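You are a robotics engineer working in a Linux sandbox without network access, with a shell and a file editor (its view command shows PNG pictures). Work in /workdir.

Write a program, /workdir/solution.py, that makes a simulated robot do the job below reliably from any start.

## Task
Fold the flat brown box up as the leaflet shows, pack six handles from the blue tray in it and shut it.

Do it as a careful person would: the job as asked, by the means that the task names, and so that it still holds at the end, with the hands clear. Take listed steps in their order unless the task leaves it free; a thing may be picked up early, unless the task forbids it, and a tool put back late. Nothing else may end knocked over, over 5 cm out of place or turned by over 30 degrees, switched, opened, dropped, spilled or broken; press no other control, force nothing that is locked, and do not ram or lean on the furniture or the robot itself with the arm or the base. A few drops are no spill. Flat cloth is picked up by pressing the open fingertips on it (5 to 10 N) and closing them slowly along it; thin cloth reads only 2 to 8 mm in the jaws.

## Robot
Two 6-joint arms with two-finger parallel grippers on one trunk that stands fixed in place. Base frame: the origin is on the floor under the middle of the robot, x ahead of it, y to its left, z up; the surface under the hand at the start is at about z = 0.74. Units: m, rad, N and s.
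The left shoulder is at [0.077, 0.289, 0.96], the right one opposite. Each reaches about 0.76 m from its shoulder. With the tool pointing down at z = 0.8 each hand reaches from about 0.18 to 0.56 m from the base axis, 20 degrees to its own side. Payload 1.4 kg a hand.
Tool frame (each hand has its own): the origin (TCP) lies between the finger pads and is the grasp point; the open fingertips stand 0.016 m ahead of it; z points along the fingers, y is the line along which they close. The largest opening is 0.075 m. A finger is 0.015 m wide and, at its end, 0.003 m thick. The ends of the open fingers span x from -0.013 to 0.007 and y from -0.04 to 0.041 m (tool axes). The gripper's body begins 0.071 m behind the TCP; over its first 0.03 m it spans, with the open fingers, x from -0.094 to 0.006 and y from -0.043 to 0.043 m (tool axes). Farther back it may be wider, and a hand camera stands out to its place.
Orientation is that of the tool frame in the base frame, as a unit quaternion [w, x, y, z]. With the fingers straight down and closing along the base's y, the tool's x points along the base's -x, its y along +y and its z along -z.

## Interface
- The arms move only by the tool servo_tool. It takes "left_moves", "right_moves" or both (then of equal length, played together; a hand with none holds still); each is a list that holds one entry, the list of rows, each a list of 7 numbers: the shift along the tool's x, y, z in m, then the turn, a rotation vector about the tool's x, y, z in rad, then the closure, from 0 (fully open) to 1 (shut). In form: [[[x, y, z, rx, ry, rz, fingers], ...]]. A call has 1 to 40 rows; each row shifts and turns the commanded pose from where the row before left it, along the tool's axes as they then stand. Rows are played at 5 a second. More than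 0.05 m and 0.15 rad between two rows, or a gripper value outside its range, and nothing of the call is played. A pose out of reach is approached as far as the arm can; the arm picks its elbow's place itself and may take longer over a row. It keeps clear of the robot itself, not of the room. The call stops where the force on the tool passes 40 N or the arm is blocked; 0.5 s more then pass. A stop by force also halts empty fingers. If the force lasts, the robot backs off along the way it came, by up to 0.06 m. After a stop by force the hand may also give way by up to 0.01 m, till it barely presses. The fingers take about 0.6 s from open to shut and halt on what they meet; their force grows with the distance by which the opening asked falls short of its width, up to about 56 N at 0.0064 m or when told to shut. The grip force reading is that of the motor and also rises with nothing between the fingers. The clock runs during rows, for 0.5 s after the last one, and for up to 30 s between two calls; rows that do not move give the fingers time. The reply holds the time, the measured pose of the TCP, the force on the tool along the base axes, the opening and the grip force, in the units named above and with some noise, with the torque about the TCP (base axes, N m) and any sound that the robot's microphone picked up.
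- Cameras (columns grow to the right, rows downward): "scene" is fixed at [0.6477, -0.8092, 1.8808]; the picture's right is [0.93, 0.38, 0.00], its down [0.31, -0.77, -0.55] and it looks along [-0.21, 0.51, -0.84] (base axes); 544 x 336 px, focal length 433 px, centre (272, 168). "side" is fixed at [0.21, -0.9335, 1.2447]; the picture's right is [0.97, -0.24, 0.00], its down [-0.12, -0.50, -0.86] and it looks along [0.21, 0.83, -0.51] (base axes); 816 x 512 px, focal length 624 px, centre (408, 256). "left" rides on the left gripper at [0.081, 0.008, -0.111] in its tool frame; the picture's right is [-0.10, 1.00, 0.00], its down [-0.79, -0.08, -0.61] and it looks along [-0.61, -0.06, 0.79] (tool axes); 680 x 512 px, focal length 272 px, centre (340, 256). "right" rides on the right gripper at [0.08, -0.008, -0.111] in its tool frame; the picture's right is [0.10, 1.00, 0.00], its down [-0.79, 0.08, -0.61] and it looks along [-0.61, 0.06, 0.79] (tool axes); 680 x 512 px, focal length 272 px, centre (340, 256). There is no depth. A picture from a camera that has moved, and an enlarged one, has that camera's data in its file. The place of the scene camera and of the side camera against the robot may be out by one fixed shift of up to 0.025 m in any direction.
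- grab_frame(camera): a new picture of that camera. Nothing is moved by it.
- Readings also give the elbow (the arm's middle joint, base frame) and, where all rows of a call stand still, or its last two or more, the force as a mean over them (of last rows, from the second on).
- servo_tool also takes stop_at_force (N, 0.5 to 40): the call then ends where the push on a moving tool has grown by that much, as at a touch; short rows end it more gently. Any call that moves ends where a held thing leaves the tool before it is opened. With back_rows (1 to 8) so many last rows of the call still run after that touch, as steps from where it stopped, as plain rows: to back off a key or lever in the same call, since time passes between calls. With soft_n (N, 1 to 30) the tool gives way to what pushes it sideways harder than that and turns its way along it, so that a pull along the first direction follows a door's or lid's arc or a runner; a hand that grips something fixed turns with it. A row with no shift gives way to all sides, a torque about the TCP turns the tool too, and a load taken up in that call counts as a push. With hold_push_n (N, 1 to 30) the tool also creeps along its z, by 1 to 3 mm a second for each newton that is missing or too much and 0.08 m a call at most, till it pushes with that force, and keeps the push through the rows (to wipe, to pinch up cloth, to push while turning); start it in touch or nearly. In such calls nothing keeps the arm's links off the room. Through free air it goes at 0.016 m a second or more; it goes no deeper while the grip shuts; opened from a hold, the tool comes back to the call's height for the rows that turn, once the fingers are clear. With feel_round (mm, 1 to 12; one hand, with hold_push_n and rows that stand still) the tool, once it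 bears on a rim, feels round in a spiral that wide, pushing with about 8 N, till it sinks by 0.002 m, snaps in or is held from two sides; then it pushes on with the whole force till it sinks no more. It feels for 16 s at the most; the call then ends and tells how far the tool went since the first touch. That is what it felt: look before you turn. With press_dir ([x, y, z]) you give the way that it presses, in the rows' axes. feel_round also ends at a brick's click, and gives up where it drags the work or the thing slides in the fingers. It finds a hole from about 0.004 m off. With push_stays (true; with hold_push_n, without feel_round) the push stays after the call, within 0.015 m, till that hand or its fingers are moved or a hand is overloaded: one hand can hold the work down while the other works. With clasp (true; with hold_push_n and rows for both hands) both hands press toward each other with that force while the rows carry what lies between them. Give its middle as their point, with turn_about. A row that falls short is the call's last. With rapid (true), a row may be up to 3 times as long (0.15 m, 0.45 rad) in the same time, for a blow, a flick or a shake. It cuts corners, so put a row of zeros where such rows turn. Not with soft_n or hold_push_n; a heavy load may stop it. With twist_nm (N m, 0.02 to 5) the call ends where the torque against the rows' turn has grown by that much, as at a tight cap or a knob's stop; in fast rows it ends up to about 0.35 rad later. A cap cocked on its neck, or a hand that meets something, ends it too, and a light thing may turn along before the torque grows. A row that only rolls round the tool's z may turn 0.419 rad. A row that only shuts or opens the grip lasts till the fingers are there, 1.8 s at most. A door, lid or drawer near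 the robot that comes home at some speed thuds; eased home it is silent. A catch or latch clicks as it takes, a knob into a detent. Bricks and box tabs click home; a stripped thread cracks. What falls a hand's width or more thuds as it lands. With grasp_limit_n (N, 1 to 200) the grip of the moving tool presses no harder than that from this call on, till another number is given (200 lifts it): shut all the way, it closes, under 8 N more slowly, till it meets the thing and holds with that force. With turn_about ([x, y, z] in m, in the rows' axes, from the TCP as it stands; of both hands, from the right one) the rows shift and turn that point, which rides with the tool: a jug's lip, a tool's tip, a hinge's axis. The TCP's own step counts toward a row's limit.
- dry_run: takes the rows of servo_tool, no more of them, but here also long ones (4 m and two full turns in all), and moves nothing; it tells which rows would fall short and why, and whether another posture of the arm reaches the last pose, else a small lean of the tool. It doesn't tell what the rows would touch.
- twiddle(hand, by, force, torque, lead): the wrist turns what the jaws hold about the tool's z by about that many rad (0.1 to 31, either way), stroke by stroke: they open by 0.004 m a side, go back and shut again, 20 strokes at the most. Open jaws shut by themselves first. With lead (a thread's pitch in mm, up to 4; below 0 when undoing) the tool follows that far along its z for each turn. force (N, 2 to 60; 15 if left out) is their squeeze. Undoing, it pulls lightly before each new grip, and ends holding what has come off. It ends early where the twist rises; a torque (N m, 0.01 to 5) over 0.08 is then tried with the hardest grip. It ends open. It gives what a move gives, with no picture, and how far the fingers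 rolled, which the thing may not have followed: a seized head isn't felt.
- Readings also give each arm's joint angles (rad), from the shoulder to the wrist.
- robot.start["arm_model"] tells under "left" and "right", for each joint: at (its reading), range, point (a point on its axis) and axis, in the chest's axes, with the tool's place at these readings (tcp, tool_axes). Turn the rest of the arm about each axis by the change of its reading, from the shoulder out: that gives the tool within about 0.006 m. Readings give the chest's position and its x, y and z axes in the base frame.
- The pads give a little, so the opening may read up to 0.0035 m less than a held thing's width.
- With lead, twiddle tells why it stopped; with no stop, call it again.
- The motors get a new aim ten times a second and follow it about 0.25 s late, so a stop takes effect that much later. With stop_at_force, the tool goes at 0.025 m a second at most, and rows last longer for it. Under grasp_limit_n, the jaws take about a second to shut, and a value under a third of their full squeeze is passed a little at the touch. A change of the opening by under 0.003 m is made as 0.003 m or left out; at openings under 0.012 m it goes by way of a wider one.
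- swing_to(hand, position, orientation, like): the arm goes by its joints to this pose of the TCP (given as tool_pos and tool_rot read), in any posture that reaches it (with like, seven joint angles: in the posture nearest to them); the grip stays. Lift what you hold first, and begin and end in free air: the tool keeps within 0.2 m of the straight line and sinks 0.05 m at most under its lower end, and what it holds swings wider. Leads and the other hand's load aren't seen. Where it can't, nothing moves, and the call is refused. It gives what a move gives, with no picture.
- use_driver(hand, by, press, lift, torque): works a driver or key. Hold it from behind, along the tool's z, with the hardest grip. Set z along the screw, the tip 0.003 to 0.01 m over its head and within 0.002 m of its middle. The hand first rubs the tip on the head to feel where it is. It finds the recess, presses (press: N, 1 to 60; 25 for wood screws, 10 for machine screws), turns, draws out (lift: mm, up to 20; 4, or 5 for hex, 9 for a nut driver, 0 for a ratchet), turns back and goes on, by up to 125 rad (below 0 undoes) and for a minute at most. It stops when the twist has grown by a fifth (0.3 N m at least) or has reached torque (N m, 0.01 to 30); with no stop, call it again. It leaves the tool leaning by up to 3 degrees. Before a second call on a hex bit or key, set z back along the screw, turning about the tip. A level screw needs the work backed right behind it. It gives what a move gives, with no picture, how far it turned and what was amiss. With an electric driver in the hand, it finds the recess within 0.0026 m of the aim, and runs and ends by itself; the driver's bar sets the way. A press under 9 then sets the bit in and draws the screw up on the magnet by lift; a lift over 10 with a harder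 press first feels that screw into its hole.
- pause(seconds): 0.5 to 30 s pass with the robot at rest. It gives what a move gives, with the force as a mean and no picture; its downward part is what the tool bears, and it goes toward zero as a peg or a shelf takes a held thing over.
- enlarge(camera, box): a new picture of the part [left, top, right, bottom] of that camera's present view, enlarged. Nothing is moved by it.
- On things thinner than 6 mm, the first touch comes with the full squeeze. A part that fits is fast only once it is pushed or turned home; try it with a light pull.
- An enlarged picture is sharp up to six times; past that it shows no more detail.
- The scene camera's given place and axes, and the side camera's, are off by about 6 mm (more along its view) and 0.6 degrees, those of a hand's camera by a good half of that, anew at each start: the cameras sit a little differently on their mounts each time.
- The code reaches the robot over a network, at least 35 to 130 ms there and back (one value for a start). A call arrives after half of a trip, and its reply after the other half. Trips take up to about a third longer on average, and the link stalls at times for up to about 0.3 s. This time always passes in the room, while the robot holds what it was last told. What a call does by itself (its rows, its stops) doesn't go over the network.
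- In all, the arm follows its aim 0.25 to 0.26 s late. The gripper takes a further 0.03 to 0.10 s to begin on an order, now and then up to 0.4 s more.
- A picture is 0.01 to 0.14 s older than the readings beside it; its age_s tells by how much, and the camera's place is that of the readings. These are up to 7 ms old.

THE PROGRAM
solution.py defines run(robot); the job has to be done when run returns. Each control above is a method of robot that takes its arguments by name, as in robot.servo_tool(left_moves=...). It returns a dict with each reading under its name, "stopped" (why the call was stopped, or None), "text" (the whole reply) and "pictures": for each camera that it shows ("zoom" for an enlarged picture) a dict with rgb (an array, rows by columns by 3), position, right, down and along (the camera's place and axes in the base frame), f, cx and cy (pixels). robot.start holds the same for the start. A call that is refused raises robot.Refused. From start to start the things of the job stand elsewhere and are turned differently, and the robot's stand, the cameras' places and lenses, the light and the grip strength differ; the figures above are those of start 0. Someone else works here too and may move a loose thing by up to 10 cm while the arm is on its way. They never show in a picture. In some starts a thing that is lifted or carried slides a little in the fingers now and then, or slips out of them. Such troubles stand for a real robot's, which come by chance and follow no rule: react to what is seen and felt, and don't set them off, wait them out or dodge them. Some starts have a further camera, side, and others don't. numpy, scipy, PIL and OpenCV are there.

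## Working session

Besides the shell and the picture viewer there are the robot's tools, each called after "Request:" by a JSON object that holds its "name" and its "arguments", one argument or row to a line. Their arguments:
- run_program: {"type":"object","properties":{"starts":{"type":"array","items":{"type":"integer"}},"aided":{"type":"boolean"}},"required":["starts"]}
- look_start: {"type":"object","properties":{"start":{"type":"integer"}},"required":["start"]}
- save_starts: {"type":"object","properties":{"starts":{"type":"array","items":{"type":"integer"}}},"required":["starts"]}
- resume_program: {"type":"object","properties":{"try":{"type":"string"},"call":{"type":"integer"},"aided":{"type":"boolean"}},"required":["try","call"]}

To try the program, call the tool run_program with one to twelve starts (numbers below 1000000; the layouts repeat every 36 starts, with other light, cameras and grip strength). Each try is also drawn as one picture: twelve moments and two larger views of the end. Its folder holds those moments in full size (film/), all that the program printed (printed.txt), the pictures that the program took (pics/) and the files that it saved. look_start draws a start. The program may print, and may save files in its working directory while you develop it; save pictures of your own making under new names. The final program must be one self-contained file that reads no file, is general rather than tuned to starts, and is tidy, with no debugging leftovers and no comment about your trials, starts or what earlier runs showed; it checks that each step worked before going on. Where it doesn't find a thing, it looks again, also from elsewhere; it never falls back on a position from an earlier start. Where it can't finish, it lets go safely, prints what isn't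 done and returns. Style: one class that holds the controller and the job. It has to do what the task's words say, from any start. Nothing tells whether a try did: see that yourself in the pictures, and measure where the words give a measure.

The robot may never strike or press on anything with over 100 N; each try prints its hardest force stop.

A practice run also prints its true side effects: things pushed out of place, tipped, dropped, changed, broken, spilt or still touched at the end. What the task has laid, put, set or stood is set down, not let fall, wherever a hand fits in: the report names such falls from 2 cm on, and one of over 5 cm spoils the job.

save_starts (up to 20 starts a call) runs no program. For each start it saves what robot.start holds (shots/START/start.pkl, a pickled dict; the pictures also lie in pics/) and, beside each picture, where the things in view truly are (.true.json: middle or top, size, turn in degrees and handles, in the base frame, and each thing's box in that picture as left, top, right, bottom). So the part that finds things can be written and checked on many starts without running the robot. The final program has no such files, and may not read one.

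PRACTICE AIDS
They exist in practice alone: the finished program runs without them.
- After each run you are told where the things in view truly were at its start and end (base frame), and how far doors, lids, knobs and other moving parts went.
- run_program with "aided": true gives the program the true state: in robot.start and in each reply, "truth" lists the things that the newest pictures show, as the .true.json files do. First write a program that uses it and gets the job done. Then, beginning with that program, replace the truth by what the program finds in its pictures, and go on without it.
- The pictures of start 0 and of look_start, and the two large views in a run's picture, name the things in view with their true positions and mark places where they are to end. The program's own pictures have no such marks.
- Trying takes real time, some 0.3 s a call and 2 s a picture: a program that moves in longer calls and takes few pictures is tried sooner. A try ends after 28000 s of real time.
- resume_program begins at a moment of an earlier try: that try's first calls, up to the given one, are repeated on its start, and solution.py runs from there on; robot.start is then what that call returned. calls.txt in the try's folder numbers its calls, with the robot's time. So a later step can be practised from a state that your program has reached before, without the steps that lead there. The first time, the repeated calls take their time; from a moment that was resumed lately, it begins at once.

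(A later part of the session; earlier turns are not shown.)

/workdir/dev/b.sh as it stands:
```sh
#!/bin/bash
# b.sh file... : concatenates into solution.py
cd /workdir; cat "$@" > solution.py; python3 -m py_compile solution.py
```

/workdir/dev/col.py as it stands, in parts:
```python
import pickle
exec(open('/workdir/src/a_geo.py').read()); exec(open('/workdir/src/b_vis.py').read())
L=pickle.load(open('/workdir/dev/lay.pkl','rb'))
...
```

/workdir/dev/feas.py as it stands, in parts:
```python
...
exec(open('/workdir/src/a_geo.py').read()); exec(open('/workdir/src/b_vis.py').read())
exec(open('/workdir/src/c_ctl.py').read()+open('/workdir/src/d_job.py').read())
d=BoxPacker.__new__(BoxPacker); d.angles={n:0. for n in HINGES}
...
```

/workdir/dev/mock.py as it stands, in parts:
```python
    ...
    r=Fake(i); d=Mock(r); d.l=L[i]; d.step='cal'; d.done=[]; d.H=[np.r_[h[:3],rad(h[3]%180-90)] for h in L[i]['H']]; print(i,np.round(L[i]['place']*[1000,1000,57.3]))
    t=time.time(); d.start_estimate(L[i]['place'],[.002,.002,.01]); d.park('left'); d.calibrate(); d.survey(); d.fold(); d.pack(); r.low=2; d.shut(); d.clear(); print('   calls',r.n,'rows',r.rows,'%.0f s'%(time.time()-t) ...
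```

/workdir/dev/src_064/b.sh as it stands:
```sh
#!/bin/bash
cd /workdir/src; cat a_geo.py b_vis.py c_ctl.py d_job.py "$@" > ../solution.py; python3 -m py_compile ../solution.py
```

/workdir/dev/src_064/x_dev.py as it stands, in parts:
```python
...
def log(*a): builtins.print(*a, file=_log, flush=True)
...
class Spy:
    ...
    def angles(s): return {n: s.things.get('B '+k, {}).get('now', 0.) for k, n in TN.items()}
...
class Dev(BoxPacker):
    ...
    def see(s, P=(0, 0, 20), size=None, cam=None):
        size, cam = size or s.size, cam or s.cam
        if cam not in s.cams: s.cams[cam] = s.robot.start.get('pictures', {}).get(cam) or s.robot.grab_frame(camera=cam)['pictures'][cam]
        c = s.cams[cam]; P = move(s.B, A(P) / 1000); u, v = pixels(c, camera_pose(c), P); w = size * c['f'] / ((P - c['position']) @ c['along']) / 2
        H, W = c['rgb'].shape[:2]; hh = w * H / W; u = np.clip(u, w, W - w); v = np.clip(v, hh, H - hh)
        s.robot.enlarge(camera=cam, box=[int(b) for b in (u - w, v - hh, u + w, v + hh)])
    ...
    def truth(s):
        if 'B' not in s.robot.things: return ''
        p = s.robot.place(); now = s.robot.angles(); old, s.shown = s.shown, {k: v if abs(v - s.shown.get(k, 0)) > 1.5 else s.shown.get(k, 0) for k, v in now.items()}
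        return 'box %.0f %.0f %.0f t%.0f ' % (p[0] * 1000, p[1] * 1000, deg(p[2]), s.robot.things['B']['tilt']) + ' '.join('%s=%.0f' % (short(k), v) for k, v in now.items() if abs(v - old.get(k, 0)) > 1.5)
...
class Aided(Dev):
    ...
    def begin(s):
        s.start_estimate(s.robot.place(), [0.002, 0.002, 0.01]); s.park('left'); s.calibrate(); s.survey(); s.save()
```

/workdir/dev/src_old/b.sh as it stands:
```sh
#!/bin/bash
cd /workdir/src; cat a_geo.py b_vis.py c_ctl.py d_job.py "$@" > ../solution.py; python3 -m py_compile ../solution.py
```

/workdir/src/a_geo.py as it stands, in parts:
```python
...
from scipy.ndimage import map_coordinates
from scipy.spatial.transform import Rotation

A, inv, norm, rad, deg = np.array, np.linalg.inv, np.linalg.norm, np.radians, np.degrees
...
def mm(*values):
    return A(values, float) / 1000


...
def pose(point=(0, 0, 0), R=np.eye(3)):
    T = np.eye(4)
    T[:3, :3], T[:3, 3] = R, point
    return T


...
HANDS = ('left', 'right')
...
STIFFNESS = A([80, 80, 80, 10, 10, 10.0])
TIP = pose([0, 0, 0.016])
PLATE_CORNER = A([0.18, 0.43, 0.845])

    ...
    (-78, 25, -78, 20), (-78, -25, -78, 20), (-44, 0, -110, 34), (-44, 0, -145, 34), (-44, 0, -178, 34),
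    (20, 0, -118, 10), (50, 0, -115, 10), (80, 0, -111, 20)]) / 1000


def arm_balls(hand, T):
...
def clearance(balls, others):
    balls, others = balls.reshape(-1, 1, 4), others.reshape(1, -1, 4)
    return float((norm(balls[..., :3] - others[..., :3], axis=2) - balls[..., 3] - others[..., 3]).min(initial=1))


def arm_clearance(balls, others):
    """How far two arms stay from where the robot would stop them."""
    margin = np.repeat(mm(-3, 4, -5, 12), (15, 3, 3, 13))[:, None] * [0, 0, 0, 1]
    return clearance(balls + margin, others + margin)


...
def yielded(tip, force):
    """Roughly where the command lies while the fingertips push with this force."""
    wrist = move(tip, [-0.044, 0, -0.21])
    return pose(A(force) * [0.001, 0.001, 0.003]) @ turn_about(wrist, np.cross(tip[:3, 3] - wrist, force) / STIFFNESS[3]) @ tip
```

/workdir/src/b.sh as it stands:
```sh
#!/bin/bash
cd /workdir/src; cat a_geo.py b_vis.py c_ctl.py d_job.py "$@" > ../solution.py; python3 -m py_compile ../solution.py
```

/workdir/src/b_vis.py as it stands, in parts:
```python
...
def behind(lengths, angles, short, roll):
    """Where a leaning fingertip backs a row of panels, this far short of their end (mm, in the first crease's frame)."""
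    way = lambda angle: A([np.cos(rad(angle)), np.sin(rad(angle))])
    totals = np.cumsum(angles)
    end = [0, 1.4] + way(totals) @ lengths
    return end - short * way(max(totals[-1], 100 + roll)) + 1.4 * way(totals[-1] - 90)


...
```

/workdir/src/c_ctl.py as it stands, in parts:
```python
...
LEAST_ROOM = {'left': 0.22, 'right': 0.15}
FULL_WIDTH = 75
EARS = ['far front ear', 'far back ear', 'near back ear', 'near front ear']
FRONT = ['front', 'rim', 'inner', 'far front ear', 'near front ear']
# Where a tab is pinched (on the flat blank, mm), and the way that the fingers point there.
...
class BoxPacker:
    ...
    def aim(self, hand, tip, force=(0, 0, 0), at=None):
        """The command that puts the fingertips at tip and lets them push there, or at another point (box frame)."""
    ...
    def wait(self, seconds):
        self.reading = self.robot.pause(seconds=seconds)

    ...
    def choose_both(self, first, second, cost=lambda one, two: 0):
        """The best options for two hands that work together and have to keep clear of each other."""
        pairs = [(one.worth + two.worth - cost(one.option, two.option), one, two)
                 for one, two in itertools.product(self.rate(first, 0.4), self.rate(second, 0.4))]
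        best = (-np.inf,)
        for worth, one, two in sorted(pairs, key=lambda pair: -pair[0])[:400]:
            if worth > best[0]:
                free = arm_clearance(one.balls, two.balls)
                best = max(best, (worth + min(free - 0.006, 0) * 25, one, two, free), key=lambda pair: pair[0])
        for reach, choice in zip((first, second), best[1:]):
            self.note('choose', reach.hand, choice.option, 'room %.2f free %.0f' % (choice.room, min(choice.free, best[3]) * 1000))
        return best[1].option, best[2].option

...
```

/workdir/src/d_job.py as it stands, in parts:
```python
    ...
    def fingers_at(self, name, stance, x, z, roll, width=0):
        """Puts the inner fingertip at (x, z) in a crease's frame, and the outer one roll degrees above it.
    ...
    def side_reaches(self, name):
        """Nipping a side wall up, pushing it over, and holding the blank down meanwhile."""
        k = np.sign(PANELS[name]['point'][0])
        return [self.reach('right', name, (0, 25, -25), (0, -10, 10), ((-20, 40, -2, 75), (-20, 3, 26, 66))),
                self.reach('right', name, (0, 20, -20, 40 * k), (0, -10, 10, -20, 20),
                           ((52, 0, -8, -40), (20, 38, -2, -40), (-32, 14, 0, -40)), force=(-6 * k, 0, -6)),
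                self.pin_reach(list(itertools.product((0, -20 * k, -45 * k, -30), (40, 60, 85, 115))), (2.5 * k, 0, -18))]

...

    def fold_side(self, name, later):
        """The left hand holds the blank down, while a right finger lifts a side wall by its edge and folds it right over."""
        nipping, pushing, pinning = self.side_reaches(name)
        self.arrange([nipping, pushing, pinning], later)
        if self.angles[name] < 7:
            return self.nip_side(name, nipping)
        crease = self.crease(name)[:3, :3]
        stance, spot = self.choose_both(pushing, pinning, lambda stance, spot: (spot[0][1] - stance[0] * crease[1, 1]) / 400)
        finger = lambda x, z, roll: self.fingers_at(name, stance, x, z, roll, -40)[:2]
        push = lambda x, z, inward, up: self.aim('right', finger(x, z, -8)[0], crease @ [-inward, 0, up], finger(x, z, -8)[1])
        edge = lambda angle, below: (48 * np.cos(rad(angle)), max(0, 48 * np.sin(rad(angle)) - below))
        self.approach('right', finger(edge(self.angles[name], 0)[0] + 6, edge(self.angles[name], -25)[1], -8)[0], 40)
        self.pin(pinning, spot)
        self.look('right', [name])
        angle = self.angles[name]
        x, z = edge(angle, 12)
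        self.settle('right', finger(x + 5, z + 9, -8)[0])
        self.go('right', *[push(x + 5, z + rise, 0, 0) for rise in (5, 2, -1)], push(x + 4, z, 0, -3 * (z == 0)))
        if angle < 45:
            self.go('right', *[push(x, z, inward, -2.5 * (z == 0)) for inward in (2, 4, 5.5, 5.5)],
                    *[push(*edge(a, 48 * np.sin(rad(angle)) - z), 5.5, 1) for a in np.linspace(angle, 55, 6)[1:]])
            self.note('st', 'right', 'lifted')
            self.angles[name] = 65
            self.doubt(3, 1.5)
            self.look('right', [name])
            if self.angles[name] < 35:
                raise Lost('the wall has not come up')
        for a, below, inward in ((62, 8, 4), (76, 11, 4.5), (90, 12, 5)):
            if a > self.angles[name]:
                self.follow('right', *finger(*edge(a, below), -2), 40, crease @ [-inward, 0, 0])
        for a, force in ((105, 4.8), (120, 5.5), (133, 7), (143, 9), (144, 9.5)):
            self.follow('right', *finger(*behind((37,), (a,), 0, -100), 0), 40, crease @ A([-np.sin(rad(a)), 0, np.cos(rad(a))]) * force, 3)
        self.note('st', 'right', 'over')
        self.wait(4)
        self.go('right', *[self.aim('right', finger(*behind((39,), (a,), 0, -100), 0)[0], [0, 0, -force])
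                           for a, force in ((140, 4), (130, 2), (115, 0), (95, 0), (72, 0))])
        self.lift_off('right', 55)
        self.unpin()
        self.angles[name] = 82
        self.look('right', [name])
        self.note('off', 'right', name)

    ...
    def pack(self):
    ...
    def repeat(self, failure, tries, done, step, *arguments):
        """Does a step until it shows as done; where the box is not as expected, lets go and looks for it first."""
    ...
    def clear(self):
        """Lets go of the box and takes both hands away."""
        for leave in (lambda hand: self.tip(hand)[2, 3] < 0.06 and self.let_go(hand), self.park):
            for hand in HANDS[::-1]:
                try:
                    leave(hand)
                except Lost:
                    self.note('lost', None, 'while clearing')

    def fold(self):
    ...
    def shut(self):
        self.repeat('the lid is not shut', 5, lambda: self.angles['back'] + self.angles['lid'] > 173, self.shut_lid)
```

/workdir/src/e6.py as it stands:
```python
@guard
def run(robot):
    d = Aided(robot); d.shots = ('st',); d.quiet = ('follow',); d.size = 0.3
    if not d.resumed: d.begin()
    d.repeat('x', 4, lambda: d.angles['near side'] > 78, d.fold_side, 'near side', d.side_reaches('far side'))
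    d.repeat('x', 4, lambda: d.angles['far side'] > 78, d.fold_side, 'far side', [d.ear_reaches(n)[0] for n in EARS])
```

```bash
cd /workdir; python3 - <<'EOF'
p='src/a_geo.py'; s=open(p).read()
s=s.replace("from scipy.spatial.transform","from scipy.spatial.distance import cdist\nfrom scipy.spatial.transform")
s=s.replace('''    balls, others = balls.reshape(-1, 1, 4), others.reshape(1, -1, 4)
    return float((norm(balls[..., :3] - others[..., :3], axis=2) - balls[..., 3] - others[..., 3]).min(initial=1))
''','''    balls, others = balls.reshape(-1, 4), others.reshape(-1, 4)
    return float(((cdist(balls[:, :3], others[:, :3]) - others[:, 3]).min(1, initial=1) - balls[:, 3]).min())
''')
s=s.replace('''    margin = np.repeat(mm(-3, 4, -5, 12), (15, 3, 3, 13))[:, None] * [0, 0, 0, 1]
    return clearance(balls + margin, others + margin)''','''    return clearance(balls + ARM_MARGIN, others + ARM_MARGIN)''')
s=s.replace('''(80, 0, -111, 20)]) / 1000
''','''(80, 0, -111, 20)]) / 1000
ARM_MARGIN = np.repeat(mm(-3, 4, -5, 12), (15, 3, 3, 13))[:, None] * [0, 0, 0, 1]
''')
s=s.replace("A([0.18, 0.43, 0.845])","A([0.18, 0.45, 0.845])")
open(p,'w').write(s)
p='src/c_ctl.py'; s=open(p).read()
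s=s.replace("key=lambda pair: -pair[0])[:400]:","key=lambda pair: -pair[0]):")
s=s.replace('''/ STIFFNESS
        return forward''','''/ STIFFNESS
        give /= max(1, norm(arm['J'][:3] @ give) / MOST_GIVE)
        return forward''')
s=s.replace("FULL_WIDTH = 75\n","FULL_WIDTH = 75\nMOST_GIVE = 0.125  # a command that lies much farther from the tool counts as a blocked arm\n")
open(p,'w').write(s)
p='src/d_job.py'; s=open(p).read()
s=s.replace("((52, 0, -8, -40), (20, 38, -2, -40), (-32, 14, 0, -40)), force","((53, 0, -4, -64), (20, 38, -2, -40), (-32, 14, 0, -40)), force")
s=s.replace('''        finger = lambda x, z, roll: self.fingers_at(name, stance, x, z, roll, -40)[:2]
        push = lambda x, z, inward, up: self.aim('right', finger(x, z, -8)[0], crease @ [-inward, 0, up], finger(x, z, -8)[1])
''','''        finger = lambda x, z, roll=-4, width=64: self.fingers_at(name, stance, x, z, roll, -width)[:2]
        push = lambda x, z, inward, up: self.aim('right', finger(x, z)[0], crease @ [-inward, 0, up], finger(x, z)[1])
''')
s=s.replace("edge(self.angles[name], -25)[1], -8)[0], 40)","edge(self.angles[name], -25)[1])[0], 64)")
s=s.replace("finger(x + 5, z + 9, -8)[0]","finger(x + 5, z + 9)[0]")
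s=s.replace("*finger(*edge(a, below), -2), 40,","*finger(*edge(a, below), -2, 40), 40,")
s=s.replace("*finger(*behind((37,), (a,), 0, -100), 0), 40,","*finger(*behind((37,), (a,), 0, -100), 0, 40), 40,")
s=s.replace("finger(*behind((39,), (a,), 0, -100), 0)[0]","finger(*behind((39,), (a,), 0, -100), 0, 40)[0]")
s=s.replace("            for hand in HANDS[::-1]:\n                try:","            for hand in ('right', 'left', 'right'):\n                try:")
open(p,'w').write(s)
p='dev/mock.py'; s=open(p).read()
s=s.replace("d.fold(); d.pack(); r.low=2; d.shut(); d.clear();","exec(os.environ.get('DO','d.fold(); d.pack(); r.low=2; d.shut(); d.clear()'));")
open(p,'w').write(s)
EOF
bash src/b.sh x_dev.py e6.py
export DO="d.repeat('x', 4, lambda: d.angles['near side'] > 78, d.fold_side, 'near side', d.side_reaches('far side')); d.repeat('x', 4, lambda: d.angles['far side'] > 78, d.fold_side, 'far side', [d.ear_reaches(n)[0] for n in EARS])"
(python3 dev/mock.py "range(10)" > /tmp/a.txt & python3 dev/mock.py "range(10,20)" > /tmp/b.txt; wait) 2>&1; cat /tmp/a.txt /tmp/b.txt | sed 's/np.float64//g; s/np.int64//g; s/fold_side//' | cut -c1-150
```

```text
0 [ 385. -231.    0.]
   calls 58 rows 447 4 s
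1 [ 520. -174.   -9.]
    far side arrange [ 520. -174.   -9.] -0.34 -> [ 430. -210.    5.] 0.28
   calls 67 rows 475 7 s
2 [ 499. -175.  -13.]
    far side arrange [ 499. -175.  -13.] -0.08 -> [ 430. -210.    5.] 0.28
   calls 67 rows 468 4 s
3 [ 418. -295.    0.]
   calls 58 rows 440 3 s
4 [368. -62. -18.]
   calls 58 rows 402 3 s
5 [ 430. -170.    0.]
   calls 58 rows 443 3 s
6 [ 475. -174.   19.]
    far side arrange [ 475. -174.   19.] -0.34 -> [ 420. -190.   10.] 0.30
   calls 67 rows 507 6 s
7 [ 405. -168.   13.]
   calls 58 rows 431 4 s
8 [ 441. -203.  -14.]
   calls 58 rows 434 3 s
9 [ 412. -144.  -23.]
   calls 58 rows 414 3 s
10 [ 405. -232.   -9.]
   calls 58 rows 449 5 s
11 [ 354. -103.    3.]
   calls 58 rows 417 4 s
12 [395. -96.   4.]
   calls 58 rows 436 5 s
13 [ 506. -150.  -13.]
    far side arrange [ 506. -150.  -13.] -0.14 -> [ 430. -210.    5.] 0.28
   calls 67 rows 469 7 s
14 [ 506. -101.   -3.]
    far side arrange [ 506. -101.   -3.] -0.36 -> [ 430. -210.    5.] 0.28
   calls 67 rows 477 8 s
15 [ 403. -123.    8.]
   calls 58 rows 445 4 s
16 [ 447. -228.  -13.]
   calls 58 rows 461 3 s
17 [ 473. -205.    3.]
    far side arrange [ 473. -205.    3.] -0.19 -> [ 430. -210.    5.] 0.28
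   calls 67 rows 514 6 s
18 [ 377. -239.    3.]
   calls 58 rows 440 4 s
19 [ 409. -238.   22.]
    far side tight left 3
   calls 58 rows 438 3 s
```

```bash
cd /workdir; cat > src/e5.py <<'EOF'
@guard
def run(robot):
    d = Aided(robot); d.shots = ('st', 'over'); d.quiet = ('planted', 'shut')
    if not d.resumed: d.begin()
    d.fold(); d.pack(); d.shut(); d.clear(); d.wait(5); d.see(); log('END', d.truth())
EOF
cat > dev/l.sh <<'EOF'
#!/bin/bash
# l.sh start-glob 'exclude pattern' [width] [run]: compact logs
cd /workdir; N=${4:-$(ls runs | tail -1 | cut -c1-3)}; for r in runs/${N}_start$1; do echo "== $r"; grep -Ev "${2:-zzz}" $r/log.txt | sed 's/np.float64//g; s/np.int64//g; s/ *$//; s/; the commanded pose.*//; s/, approached as far as the arm can//' | uniq | cut -c1-${3:-140}; done
EOF
bash src/b.sh x_dev.py e5.py
```

```text
(no output)
```

Request:
{"name": "run_program", "arguments": {
  "starts": [0,3,11,14],
  "aided": true
}}

```text
start 0: the program ran to its end; ended at 316 s after 151 calls; force stops 0; side effects: none; picture: runs/069_start0/film.png
truly, at the start (base frame, m): flat brown box middle [0.385, -0.231, 0.741], turned -180.0 degrees; handle middle [0.368, 0.07, 0.757], turned 73.0 degrees; flat brown box inside top [0.385, -0.233, 0.743], turned -180.0 degrees; handle middle [0.399, 0.135, 0.757], turned 63.0 degrees; handle middle [0.445, 0.034, 0.757], turned 62.0 degrees; handle middle [0.476, 0.099, 0.757], turned 70.0 degrees; handle middle [0.553, 0.063, 0.757], turned 59.0 degrees; handle middle [0.522, -0.002, 0.757], turned 69.0 degrees; flat brown box right front ear middle [0.274, -0.13, 0.741], turned to -0.0 degrees (shut 90.0, open 0.0); flat brown box front wall middle [0.384, -0.131, 0.741], turned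 to -0.0 degrees (shut 90.0, open 0.0); flat brown box wall top middle [0.384, -0.103, 0.741], turned to -0.0 degrees (shut 90.0, open 0.0); flat brown box inner wall middle [0.384, -0.076, 0.741], turned to 0.0 degrees (shut 90.0, open 0.0); flat brown box right side middle [0.274, -0.232, 0.741], turned to 0.0 degrees (shut 90.0, open 0.0); blue tray middle [0.46, 0.066, 0.746], turned 65.0 degrees; flat brown box left front ear middle [0.495, -0.128, 0.741], turned to -0.0 degrees (shut 90.0, open 0.0); flat brown box right back ear middle [0.275, -0.332, 0.741], turned to 0.0 degrees (shut 90.0, open 0.0)
truly, at the end (base frame, m): flat brown box middle [0.39, -0.222, 0.742], turned 180.0 degrees; handle middle [0.368, 0.07, 0.757], turned 73.0 degrees; flat brown box inside top [0.39, -0.224, 0.743], turned 180.0 degrees; handle middle [0.399, 0.135, 0.757], turned 63.0 degrees; handle middle [0.445, 0.034, 0.757], turned 62.0 degrees; handle middle [0.476, 0.099, 0.757], turned 70.0 degrees; handle middle [0.553, 0.063, 0.757], turned 59.0 degrees; handle middle [0.522, -0.002, 0.757], turned 69.0 degrees; flat brown box back wall middle [0.389, -0.323, 0.741], turned to -0.0 degrees (shut 90.0, open 0.0); flat brown box right side middle [0.28, -0.222, 0.748], turned to 15.6 degrees (shut 90.0, open 0.0); flat brown box front wall middle [0.39, -0.121, 0.742], turned to 0.2 degrees (shut 90.0, open 0.0); flat brown box left side middle [0.501, -0.223, 0.742], turned to 0.2 degrees (shut 90.0, open 0.0); flat brown box wall top middle [0.391, -0.094, 0.742], turned to -0.0 degrees (shut 90.0, open 0.0); flat brown box right back ear middle [0.28, -0.322, 0.748], turned to 0.0 degrees (shut 90.0, open 0.0); flat brown box right front ear middle [0.281, -0.119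, 0.748], turned to 0.0 degrees (shut 90.0, open 0.0); flat brown box left back ear middle [0.5, -0.323, 0.742], turned to 0.0 degrees (shut 90.0, open 0.0)
truly, parts that move: flat brown box right front ear turns from 90 (shut) to 0 (open) degrees: -0 at the start, -0 to -0 on the way, 0 at the end; flat brown box front wall turns from 90 (shut) to 0 (open) degrees: -0 at the start, -0 to 0.2 on the way, 0.2 at the end; flat brown box wall top turns from 90 (shut) to 0 (open) degrees: -0 at the start, -0 to -0 on the way, -0 at the end; flat brown box inner wall turns from 90 (shut) to 0 (open) degrees: 0 at the start, 0 to 0 on the way, -0 at the end; flat brown box right side turns from 90 (shut) to 0 (open) degrees: 0 at the start, 0 to 15.6 on the way, 15.6 at the end; flat brown box left front ear turns from 90 (shut) to 0 (open) degrees: -0 at the start, -0 to -0 on the way, 0 at the end; flat brown box right back ear turns from 90 (shut) to 0 (open) degrees: 0 at the start, 0 to 0 on the way, 0 at the end; flat brown box left side turns from 90 (shut) to 0 (open) degrees: 0 at the start, 0 to 0.2 on the way, 0.2 at the end

start 3: the program ran to its end; ended at 318 s after 153 calls; force stops 0; side effects: none; picture: runs/069_start3/film.png
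truly, at the start (base frame, m): flat brown box middle [0.418, -0.295, 0.741], turned -180.0 degrees; handle middle [0.489, 0.003, 0.757], turned -160.0 degrees; flat brown box inside top [0.418, -0.297, 0.743], turned -180.0 degrees; handle middle [0.419, -0.013, 0.757], turned -170.0 degrees; handle middle [0.383, 0.153, 0.757], turned -174.0 degrees; handle middle [0.401, 0.07, 0.757], turned -163.0 degrees; handle middle [0.471, 0.086, 0.757], turned -171.0 degrees; handle middle [0.453, 0.169, 0.757], turned -164.0 degrees; flat brown box right front ear middle [0.307, -0.193, 0.741], turned to -0.0 degrees (shut 90.0, open 0.0); flat brown box front wall middle [0.418, -0.194, 0.741], turned to -0.0 degrees (shut 90.0, open 0.0); flat brown box wall top middle [0.417, -0.167, 0.741], turned to -0.0 degrees (shut 90.0, open 0.0); flat brown box right side middle [0.308, -0.296, 0.741], turned to 0.0 degrees (shut 90.0, open 0.0); flat brown box inner wall middle [0.417, -0.14, 0.741], turned to 0.0 degrees (shut 90.0, open 0.0); flat brown box right back ear middle [0.308, -0.396, 0.741], turned to 0.0 degrees (shut 90.0, open 0.0); flat brown box left front ear middle [0.528, -0.192, 0.741], turned to -0.0 degrees (shut 90.0, open 0.0); flat brown box back wall middle [0.419, -0.396, 0.741], turned to -0.0 degrees (shut 90.0, open 0.0)
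truly, at the end (base frame, m): flat brown box middle [0.412, -0.278, 0.742], turned -179.0 degrees; handle middle [0.489, 0.003, 0.757], turned -160.0 degrees; flat brown box inside top [0.412, -0.279, 0.743], turned -179.0 degrees; handle middle [0.419, -0.013, 0.757], turned -170.0 degrees; handle middle [0.383, 0.153, 0.757], turned -174.0 degrees; handle middle [0.401, 0.07, 0.757], turned -163.0 degrees; handle middle [0.471, 0.086, 0.757], turned -171.0 degrees; handle middle [0.453, 0.169, 0.757], turned -164.0 degrees; flat brown box front wall middle [0.409, -0.177, 0.741], turned to 0.0 degrees (shut 90.0, open 0.0); flat brown box back wall middle [0.414, -0.378, 0.742], turned to -0.0 degrees (shut 90.0, open 0.0); flat brown box right side middle [0.302, -0.28, 0.748], turned to 15.1 degrees (shut 90.0, open 0.0); flat brown box left side middle [0.522, -0.275, 0.742], turned to 0.1 degrees (shut 90.0, open 0.0); flat brown box wall top middle [0.408, -0.15, 0.742], turned to 0.1 degrees (shut 90.0, open 0.0); flat brown box right back ear middle [0.305, -0.381, 0.748], turned to 0.0 degrees (shut 90.0, open 0.0); flat brown box right front ear middle [0.299, -0.178, 0.748], turned to -0.0 degrees (shut 90.0, open 0.0); flat brown box left back ear middle [0.525, -0.375, 0.742], turned to 0.0 degrees (shut 90.0, open 0.0)
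truly, parts that move: flat brown box right front ear turns from 90 (shut) to 0 (open) degrees: -0 at the start, -0 to -0 on the way, -0 at the end; flat brown box front wall turns from 90 (shut) to 0 (open) degrees: -0 at the start, -0 to -0 on the way, 0 at the end; flat brown box wall top turns from 90 (shut) to 0 (open) degrees: -0 at the start, -0 to 0.1 on the way, 0.1 at the end; flat brown box right side turns from 90 (shut) to 0 (open) degrees: 0 at the start, 0 to 15.1 on the way, 15.1 at the end; flat brown box inner wall turns from 90 (shut) to 0 (open) degrees: 0 at the start, 0 to 0.1 on the way, 0.1 at the end; flat brown box right back ear turns from 90 (shut) to 0 (open) degrees: 0 at the start, 0 to 0.1 on the way, 0 at the end; flat brown box left front ear turns from 90 (shut) to 0 (open) degrees: -0 at the start, -0 to 0.1 on the way, 0.1 at the end; flat brown box back wall turns from 90 (shut) to 0 (open) degrees: -0 at the start, -0 to 0.1 on the way, -0 at the end

start 11: the program ran to its end; ended at 926 s after 566 calls; force stops 2, the hardest at 40 N; side effects: th sleeve2 was pushed out of place; th sleeve3 was pushed out of place; th sleeve1 was pushed out of place; picture: runs/069_start11/film.png
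truly, at the start (base frame, m): flat brown box middle [0.354, -0.103, 0.741], turned -177.0 degrees; handle middle [0.352, 0.262, 0.757], turned -110.0 degrees; flat brown box inside top [0.354, -0.104, 0.743], turned -177.0 degrees; handle middle [0.507, 0.193, 0.757], turned -106.0 degrees; handle middle [0.478, 0.127, 0.757], turned -116.0 degrees; handle middle [0.4, 0.162, 0.757], turned -109.0 degrees; handle middle [0.323, 0.196, 0.757], turned -120.0 degrees; handle middle [0.43, 0.227, 0.757], turned -117.0 degrees; flat brown box right front ear middle [0.238, -0.006, 0.741], turned to -0.0 degrees (shut 90.0, open 0.0); flat brown box front wall middle [0.348, -0.002, 0.741], turned to -0.0 degrees (shut 90.0, open 0.0); flat brown box wall top middle [0.347, 0.025, 0.741], turned to -0.0 degrees (shut 90.0, open 0.0); flat brown box inner wall middle [0.345, 0.052, 0.741], turned to 0.0 degrees (shut 90.0, open 0.0); flat brown box right side middle [0.244, -0.109, 0.741], turned to 0.0 degrees (shut 90.0, open 0.0); flat brown box left front ear middle [0.459, 0.006, 0.741], turned to -0.0 degrees (shut 90.0, open 0.0); flat brown box right back ear middle [0.249, -0.209, 0.741], turned to 0.0 degrees (shut 90.0, open 0.0); flat brown box left side middle [0.465, -0.096, 0.741], turned to 0.0 degrees (shut 90.0, open 0.0)
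truly, at the end (base frame, m): flat brown box middle [0.375, -0.337, 0.741], turned -168.0 degrees; handle middle [0.352, 0.262, 0.757], turned -110.0 degrees; flat brown box inside top [0.376, -0.338, 0.743], turned -168.0 degrees; handle middle [0.507, 0.193, 0.757], turned -106.0 degrees; handle middle [0.478, 0.127, 0.757], turned -116.0 degrees; handle middle [0.4, 0.162, 0.757], turned -109.0 degrees; handle middle [0.323, 0.196, 0.757], turned -120.0 degrees; handle middle [0.43, 0.227, 0.757], turned -117.0 degrees; flat brown box inner wall middle [0.349, -0.216, 0.804], turned to 1.4 degrees (shut 90.0, open 0.0); flat brown box right back ear middle [0.328, -0.422, 0.77], turned to 89.8 degrees (shut 90.0, open 0.0); flat brown box right side middle [0.287, -0.356, 0.765], turned to 79.9 degrees (shut 90.0, open 0.0); flat brown box wall top middle [0.352, -0.231, 0.782], turned to 1.4 degrees (shut 90.0, open 0.0); flat brown box right front ear middle [0.299, -0.279, 0.77], turned to 90.9 degrees (shut 90.0, open 0.0); flat brown box left side middle [0.463, -0.318, 0.765], turned to 82.7 degrees (shut 90.0, open 0.0); flat brown box left back ear middle [0.453, -0.397, 0.769], turned to 85.7 degrees (shut 90.0, open 0.0); flat brown box left front ear middle [0.418, -0.25, 0.769], turned to 84.9 degrees (shut 90.0, open 0.0)
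truly, parts that move: flat brown box right front ear turns from 90 (shut) to 0 (open) degrees: -0 at the start, -12.9 to 155.9 on the way, 90.9 at the end; flat brown box front wall turns from 90 (shut) to 0 (open) degrees: -0 at the start, -1 to 91.7 on the way, 52 at the end; flat brown box wall top turns from 90 (shut) to 0 (open) degrees: -0 at the start, -5.6 to 10.5 on the way, 1.4 at the end; flat brown box inner wall turns from 90 (shut) to 0 (open) degrees: 0 at the start, -8.8 to 9.2 on the way, 1.4 at the end; flat brown box right side turns from 90 (shut) to 0 (open) degrees: 0 at the start, 0 to 140.7 on the way, 79.9 at the end; flat brown box left front ear turns from 90 (shut) to 0 (open) degrees: -0 at the start, -11.9 to 146.2 on the way, 84.9 at the end; flat brown box right back ear turns from 90 (shut) to 0 (open) degrees: 0 at the start, -12.8 to 156.7 on the way, 89.8 at the end; flat brown box left side turns from 90 (shut) to 0 (open) degrees: 0 at the start, 0 to 140.2 on the way, 82.7 at the end

start 14: the program ran to its end; ended at 517 s after 256 calls; force stops 0; side effects: none; picture: runs/069_start14/film.png
truly, at the start (base frame, m): flat brown box middle [0.506, -0.101, 0.741], turned 177.0 degrees; handle middle [0.675, 0.244, 0.757], turned -93.0 degrees; flat brown box inside top [0.506, -0.103, 0.743], turned 177.0 degrees; handle middle [0.592, 0.26, 0.757], turned -104.0 degrees; handle middle [0.495, 0.205, 0.757], turned -107.0 degrees; handle middle [0.508, 0.276, 0.757], turned -97.0 degrees; handle middle [0.578, 0.189, 0.757], turned -96.0 degrees; handle middle [0.662, 0.173, 0.757], turned -103.0 degrees; flat brown box right side middle [0.395, -0.095, 0.741], turned to 0.0 degrees (shut 90.0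, open 0.0); flat brown box right front ear middle [0.401, 0.007, 0.741], turned to -0.0 degrees (shut 90.0, open 0.0); flat brown box right back ear middle [0.39, -0.195, 0.741], turned to 0.0 degrees (shut 90.0, open 0.0); flat brown box front wall middle [0.511, -0.001, 0.741], turned to -0.0 degrees (shut 90.0, open 0.0); flat brown box back wall middle [0.5, -0.202, 0.741], turned to -0.0 degrees (shut 90.0, open 0.0); flat brown box wall top middle [0.513, 0.027, 0.741], turned to -0.0 degrees (shut 90.0, open 0.0); flat brown box right lid wing middle [0.395, -0.295, 0.741], turned to 0.0 degrees (shut 90.0, open 0.0); flat brown box inner wall middle [0.514, 0.054, 0.741], turned to 0.0 degrees (shut 90.0, open 0.0)
truly, at the end (base frame, m): flat brown box middle [0.419, -0.213, 0.742], turned -174.0 degrees; handle middle [0.675, 0.244, 0.757], turned -93.0 degrees; flat brown box inside top [0.419, -0.214, 0.743], turned -174.0 degrees; handle middle [0.592, 0.26, 0.757], turned -104.0 degrees; handle middle [0.495, 0.205, 0.757], turned -107.0 degrees; handle middle [0.508, 0.276, 0.757], turned -97.0 degrees; handle middle [0.578, 0.189, 0.757], turned -96.0 degrees; handle middle [0.662, 0.173, 0.757], turned -103.0 degrees; flat brown box right side middle [0.329, -0.222, 0.765], turned to 81.6 degrees (shut 90.0, open 0.0); flat brown box right back ear middle [0.34, -0.322, 0.765], turned to -1.0 degrees (shut 90.0, open 0.0); flat brown box back wall middle [0.43, -0.313, 0.742], turned to -0.0 degrees (shut 90.0, open 0.0); flat brown box left side middle [0.528, -0.201, 0.748], turned to 15.1 degrees (shut 90.0, open 0.0); flat brown box front wall middle [0.408, -0.112, 0.742], turned to 0.1 degrees (shut 90.0, open 0.0); flat brown box right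 front ear middle [0.317, -0.121, 0.765], turned to -0.9 degrees (shut 90.0, open 0.0); flat brown box wall top middle [0.405, -0.085, 0.742], turned to 0.1 degrees (shut 90.0, open 0.0); flat brown box left back ear middle [0.539, -0.3, 0.748], turned to 0.1 degrees (shut 90.0, open 0.0)
truly, parts that move: flat brown box right side turns from 90 (shut) to 0 (open) degrees: 0 at the start, 0 to 140.5 on the way, 81.6 at the end; flat brown box right front ear turns from 90 (shut) to 0 (open) degrees: -0 at the start, -12.5 to -0 on the way, -0.9 at the end; flat brown box right back ear turns from 90 (shut) to 0 (open) degrees: 0 at the start, -12.5 to 0.1 on the way, -1 at the end; flat brown box front wall turns from 90 (shut) to 0 (open) degrees: -0 at the start, -0 to 0.3 on the way, 0.1 at the end; flat brown box back wall turns from 90 (shut) to 0 (open) degrees: -0 at the start, -0.2 to 0.4 on the way, -0 at the end; flat brown box wall top turns from 90 (shut) to 0 (open) degrees: -0 at the start, -0 to 0.1 on the way, 0.1 at the end; flat brown box right lid wing turns from 90 (shut) to 0 (open) degrees: 0 at the start, 0 to 0 on the way, 0 at the end; flat brown box inner wall turns from 90 (shut) to 0 (open) degrees: 0 at the start, 0 to 0.1 on the way, 0.1 at the end
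```

```bash
cd /workdir; wc -l runs/069*/log.txt; bash dev/l.sh 0 '^follow|choose|^-- ck|^pinned|survey' | head -120
```

```text
   41 runs/069_start0/log.txt
  218 runs/069_start11/log.txt
   94 runs/069_start14/log.txt
   41 runs/069_start3/log.txt
  394 total
== runs/069_start0
off     r #32 nipped [-69 -1 38|-144 -1 37] F 1 -1 -2 gap 75.1 g 0 box 385 -232 0 t0 ns=16
   NOTE 37 stopped in row 3 (left hand): the arm was blocked (hand on something outside)
   lost  stopped in row 3 (left hand): the arm was blocked (hand on something outside)
   NOTE 54 stopped in row 3 (left hand): the arm was blocked (hand on something outside)
   lost  stopped in row 3 (left hand): the arm was blocked (hand on something outside)
   NOTE 71 stopped in row 3 (left hand): the arm was blocked (hand on something outside)
   lost  stopped in row 3 (left hand): the arm was blocked (hand on something outside)
   NOTE 88 stopped in row 3 (left hand): the arm was blocked (hand on something outside)
   lost  stopped in row 3 (left hand): the arm was blocked (hand on something outside)
   NOTE 105 stopped in row 3 (left hand): the arm was blocked
   lost  stopped in row 3 (left hand): the arm was blocked
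   NOTE 122 stopped in row 3 (left hand): the arm was blocked (hand on something outside)
   lost  stopped in row 3 (left hand): the arm was blocked (hand on something outside)
   NOTE 140 stopped in row 3 (left hand): the arm was blocked (hand on something outside)
   lost  stopped in row 3 (left hand): the arm was blocked (hand on something outside)
UNFINISHED the near wall does not stay up
```

```bash
cd /workdir && wc -l src/*.py && bash dev/l.sh 11 '^follow|choose|^-- ck|^pinned|survey' 200 069 | head -230
```

```text
  201 src/a_geo.py
  275 src/b_vis.py
  347 src/c_ctl.py
  544 src/d_job.py
   10 src/e1.py
   59 src/e2.py
   59 src/e2_front.py
   23 src/e3.py
   32 src/e4.py
    5 src/e5.py
    6 src/e6.py
   15 src/e7.py
  100 src/x_dev.py
 1676 total
== runs/069_start11
off     r #31 nipped [-69 -2 38|-144 -3 36] F 0 0 -1 gap 74.9 g 0 box 354 -103 3 t0 ns=13
st      r #42 lifted [-49 1 32|-112 1 27] F -5 -0 -1 gap 63.3 g 2 box 354 -103 3 t0 ns=52
st      r #52 over [-20 2 27|-59 2 27] F -6 1 6 gap 39.2 g 3 box 354 -103 3 t0 ns=140 nfe=-12 nbe=-12
off     r #58 near side [-60 -1 90|-99 -1 90] F -1 -0 -0 gap 38.8 g 0 box 354 -103 3 t0 ns=82 nfe=-1 nbe=-1
off     r #67 nipped [139 -4 31|64 -4 35] F 1 -0 -1 gap 74.9 g 0 box 353 -103 3 t0 fs=14
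st      r #79 lifted [114 1 25|51 1 30] F 7 1 -1 gap 63.7 g 2 box 354 -105 3 t0 fs=49
st      r #89 over [58 -2 24|18 -2 25] F 5 -2 7 gap 40.3 g 3 box 354 -105 3 t0 fs=140 ffe=-11 fbe=-11
off     r #95 far side [97 -0 86|57 -1 86] F 0 0 0 gap 39.5 g 0 box 354 -105 3 t0 fs=82 ffe=-1 fbe=-1
   arrange  [ 354. -104.    3.] -0.17 -> [ 360. -180.   15.] 0.31
hold    r #110 [90 -0 21|88 -0 21] F -1 -0 -0 gap 2.1 g 56
off     r #119 carried [ 360. -180.   15.] [101 -0 74|71 -0 74] F 2 -0 -1 gap 30.1 g 0 box 360 -180 16 t0
   NOTE 124 left hand out of reach: row 2 (row 2: the arm would meet the robot's body; short by 0.011 m and 0.035 rad)
   lost  out of reach
pinch   r #143 far front ear [88 111 21|90 111 21] F -1 -1 1 gap 2.4 g 34
over    r #146 far front ear [68 43 21|65 44 22] F -3 0 13 gap 3.5 g 36 box 365 -185 17 t0 fs=87 ffe=144
off     r #152 far front ear [58 61 79|58 86 78] F -1 0 -0 gap 25.2 g 0 box 365 -185 17 t0 fs=82 ffe=85
pinch   r #162 far front ear [51 76 27|51 78 27] F -0 1 1 gap 2.4 g 35
over    r #165 far front ear [69 42 21|66 44 21] F 0 1 12 gap 3.2 g 34 box 366 -186 17 t0 fs=87 ffe=146
off     r #171 far front ear [55 61 75|56 86 75] F 0 0 -0 gap 25.2 g 0 box 366 -186 17 t0 fs=82 ffe=87
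pinch   r #182 far back ear [91 -112 22|89 -112 22] F -1 0 1 gap 2.4 g 34
over    r #185 far back ear [65 -40 21|68 -38 21] F 0 1 13 gap 2.8 g 38 box 366 -186 17 t0 fs=88 fbe=148
off     r #191 far back ear [61 -86 79|61 -61 80] F -1 0 -2 gap 25.2 g 0 box 366 -186 17 t0 fs=82 fbe=87
pinch   r #201 near back ear [-92 -110 22|-90 -110 23] F -1 -0 1 gap 2.1 g 35
over    r #204 near back ear [-71 -35 23|-73 -34 23] F 2 -1 13 gap 2.4 g 35 box 366 -186 17 t0 ns=90 nbe=157
off     r #210 near back ear [-62 -84 77|-62 -59 76] F -0 1 0 gap 25.2 g 0 box 366 -186 17 t0 ns=82 nbe=90
pinch   r #221 near front ear [-88 111 22|-90 111 21] F 0 -0 0 gap 2.4 g 34
over    r #224 near front ear [-74 36 21|-72 37 21] F 1 -0 8 gap 2.4 g 34 box 366 -186 17 t0 ns=88 nfe=156
off     r #230 near front ear [-68 61 76|-68 86 76] F -0 0 -0 gap 25.2 g 0 box 366 -186 17 t0 ns=83 nfe=90
hold    r #244 [-88 0 21|-90 0 20] F 1 -0 -0 gap 2.1 g 56
   NOTE 259 left hand out of reach: row 1 (row 1: the arm would meet the other arm; short by 0.008 m and 0.017 rad)
   lost  out of reach
   arrange  [ 392. -271.   14.] -0.50 -> [ 370. -200.  -15.] 0.30
hold    r #281 [91 0 20|88 0 20] F -1 -0 1 gap 2.1 g 57
off     r #288 carried [ 371. -200.  -15.] [101 -1 71|71 -1 72] F 0 0 -0 gap 30.1 g 0 box 370 -202 -15 t0 front=38 nfe=82
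hold    r #294 [90 -1 19|87 -1 20] F 1 2 0 gap 2.1 g 56
   NOTE 312 stopped in row 2 (left hand): the force on the tool passed its limit at 40 N (the readings are from after the stop)
   lost  stopped in row 2 (left hand): the force on the tool passed its limit at 40 N (the readings are from after the stop)
   arrange  [ 379. -276.   -2.] -0.22 -> [ 370. -200.  -15.] 0.30
   BAD LOOK 0.5669556307495238
hold    r #338 [89 -0 19|87 -0 19] F -1 -0 0 gap 2.1 g 51
off     r #346 carried [ 369. -199.  -15.] [100 -0 70|70 -0 70] F 1 -0 -1 gap 30.1 g 0 box 369 -200 -15 t0 front=50 ns=81 nfe=91
hold    r #352 [90 -1 21|88 -1 21] F -1 0 -0 gap 2.1 g 56
   NOTE 373 left hand out of reach: row 1 (row 1: the arm would meet the other arm; short by 0.009 m and 0.017 rad)
   lost  out of reach
   arrange  [ 394. -329.   16.] -1.00 -> [ 370. -200.  -15.] 0.30
hold    r #398 [90 1 21|88 1 21] F 0 -0 0 gap 2.1 g 56
off     r #406 carried [ 371. -203.  -15.] [101 1 73|71 1 73] F -1 -0 -2 gap 30.1 g 0 box 371 -204 -15 t0
hold    r #411 [90 1 22|88 1 22] F -2 1 2 gap 2.1 g 56
   BAD LOOK 0.5527715763630727
   NOTE 433 left hand out of reach: row 1 (row 1: the arm would meet the other arm; short by 0.012 m and 0.052 rad)
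   lost  out of reach
   NOTE 435 right hand out of reach: row 1 (row 1: the arm can't take that pose from this posture; short by 0.0 m and 0.07 rad)
   lost  while clearing
   arrange  [ 345. -341.    1.] -0.69 -> [ 360. -210.  -15.] 0.27
   BAD LOOK 0.5905816193044001
hold    r #461 [90 1 20|88 1 20] F -0 -0 1 gap 2.1 g 56
off     r #469 carried [ 360. -210.  -15.] [102 1 69|71 1 69] F -1 -1 -1 gap 30.1 g 0 box 360 -211 -15 t0
   BAD LOOK 0.5961692731817102
hold    r #474 [90 1 22|88 1 23] F 1 0 0 gap 2.1 g 56
   NOTE 493 stopped in row 2 (left hand): the force on the tool passed its limit at 40 N (the readings are from after the stop)
   lost  stopped in row 2 (left hand): the force on the tool passed its limit at 40 N (the readings are from after the stop)
   arrange  [ 361. -287.   -4.] -0.23 -> [ 360. -210.  -15.] 0.27
   BAD LOOK 0.5259052348792117
hold    r #518 [90 0 20|88 0 20] F -1 0 -1 gap 2.1 g 56
off     r #526 carried [ 360. -211.  -15.] [102 0 74|72 0 74] F -0 0 0 gap 30.1 g 0 box 360 -212 -15 t0
hold    r #532 [90 1 20|88 1 20] F -0 -1 0 gap 2.1 g 56
   NOTE 555 left hand out of reach: row 1 (row 1: the arm would meet the other arm; short by 0.01 m and 0.017 rad)
   lost  out of reach
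UNFINISHED the front wall is not locked
```

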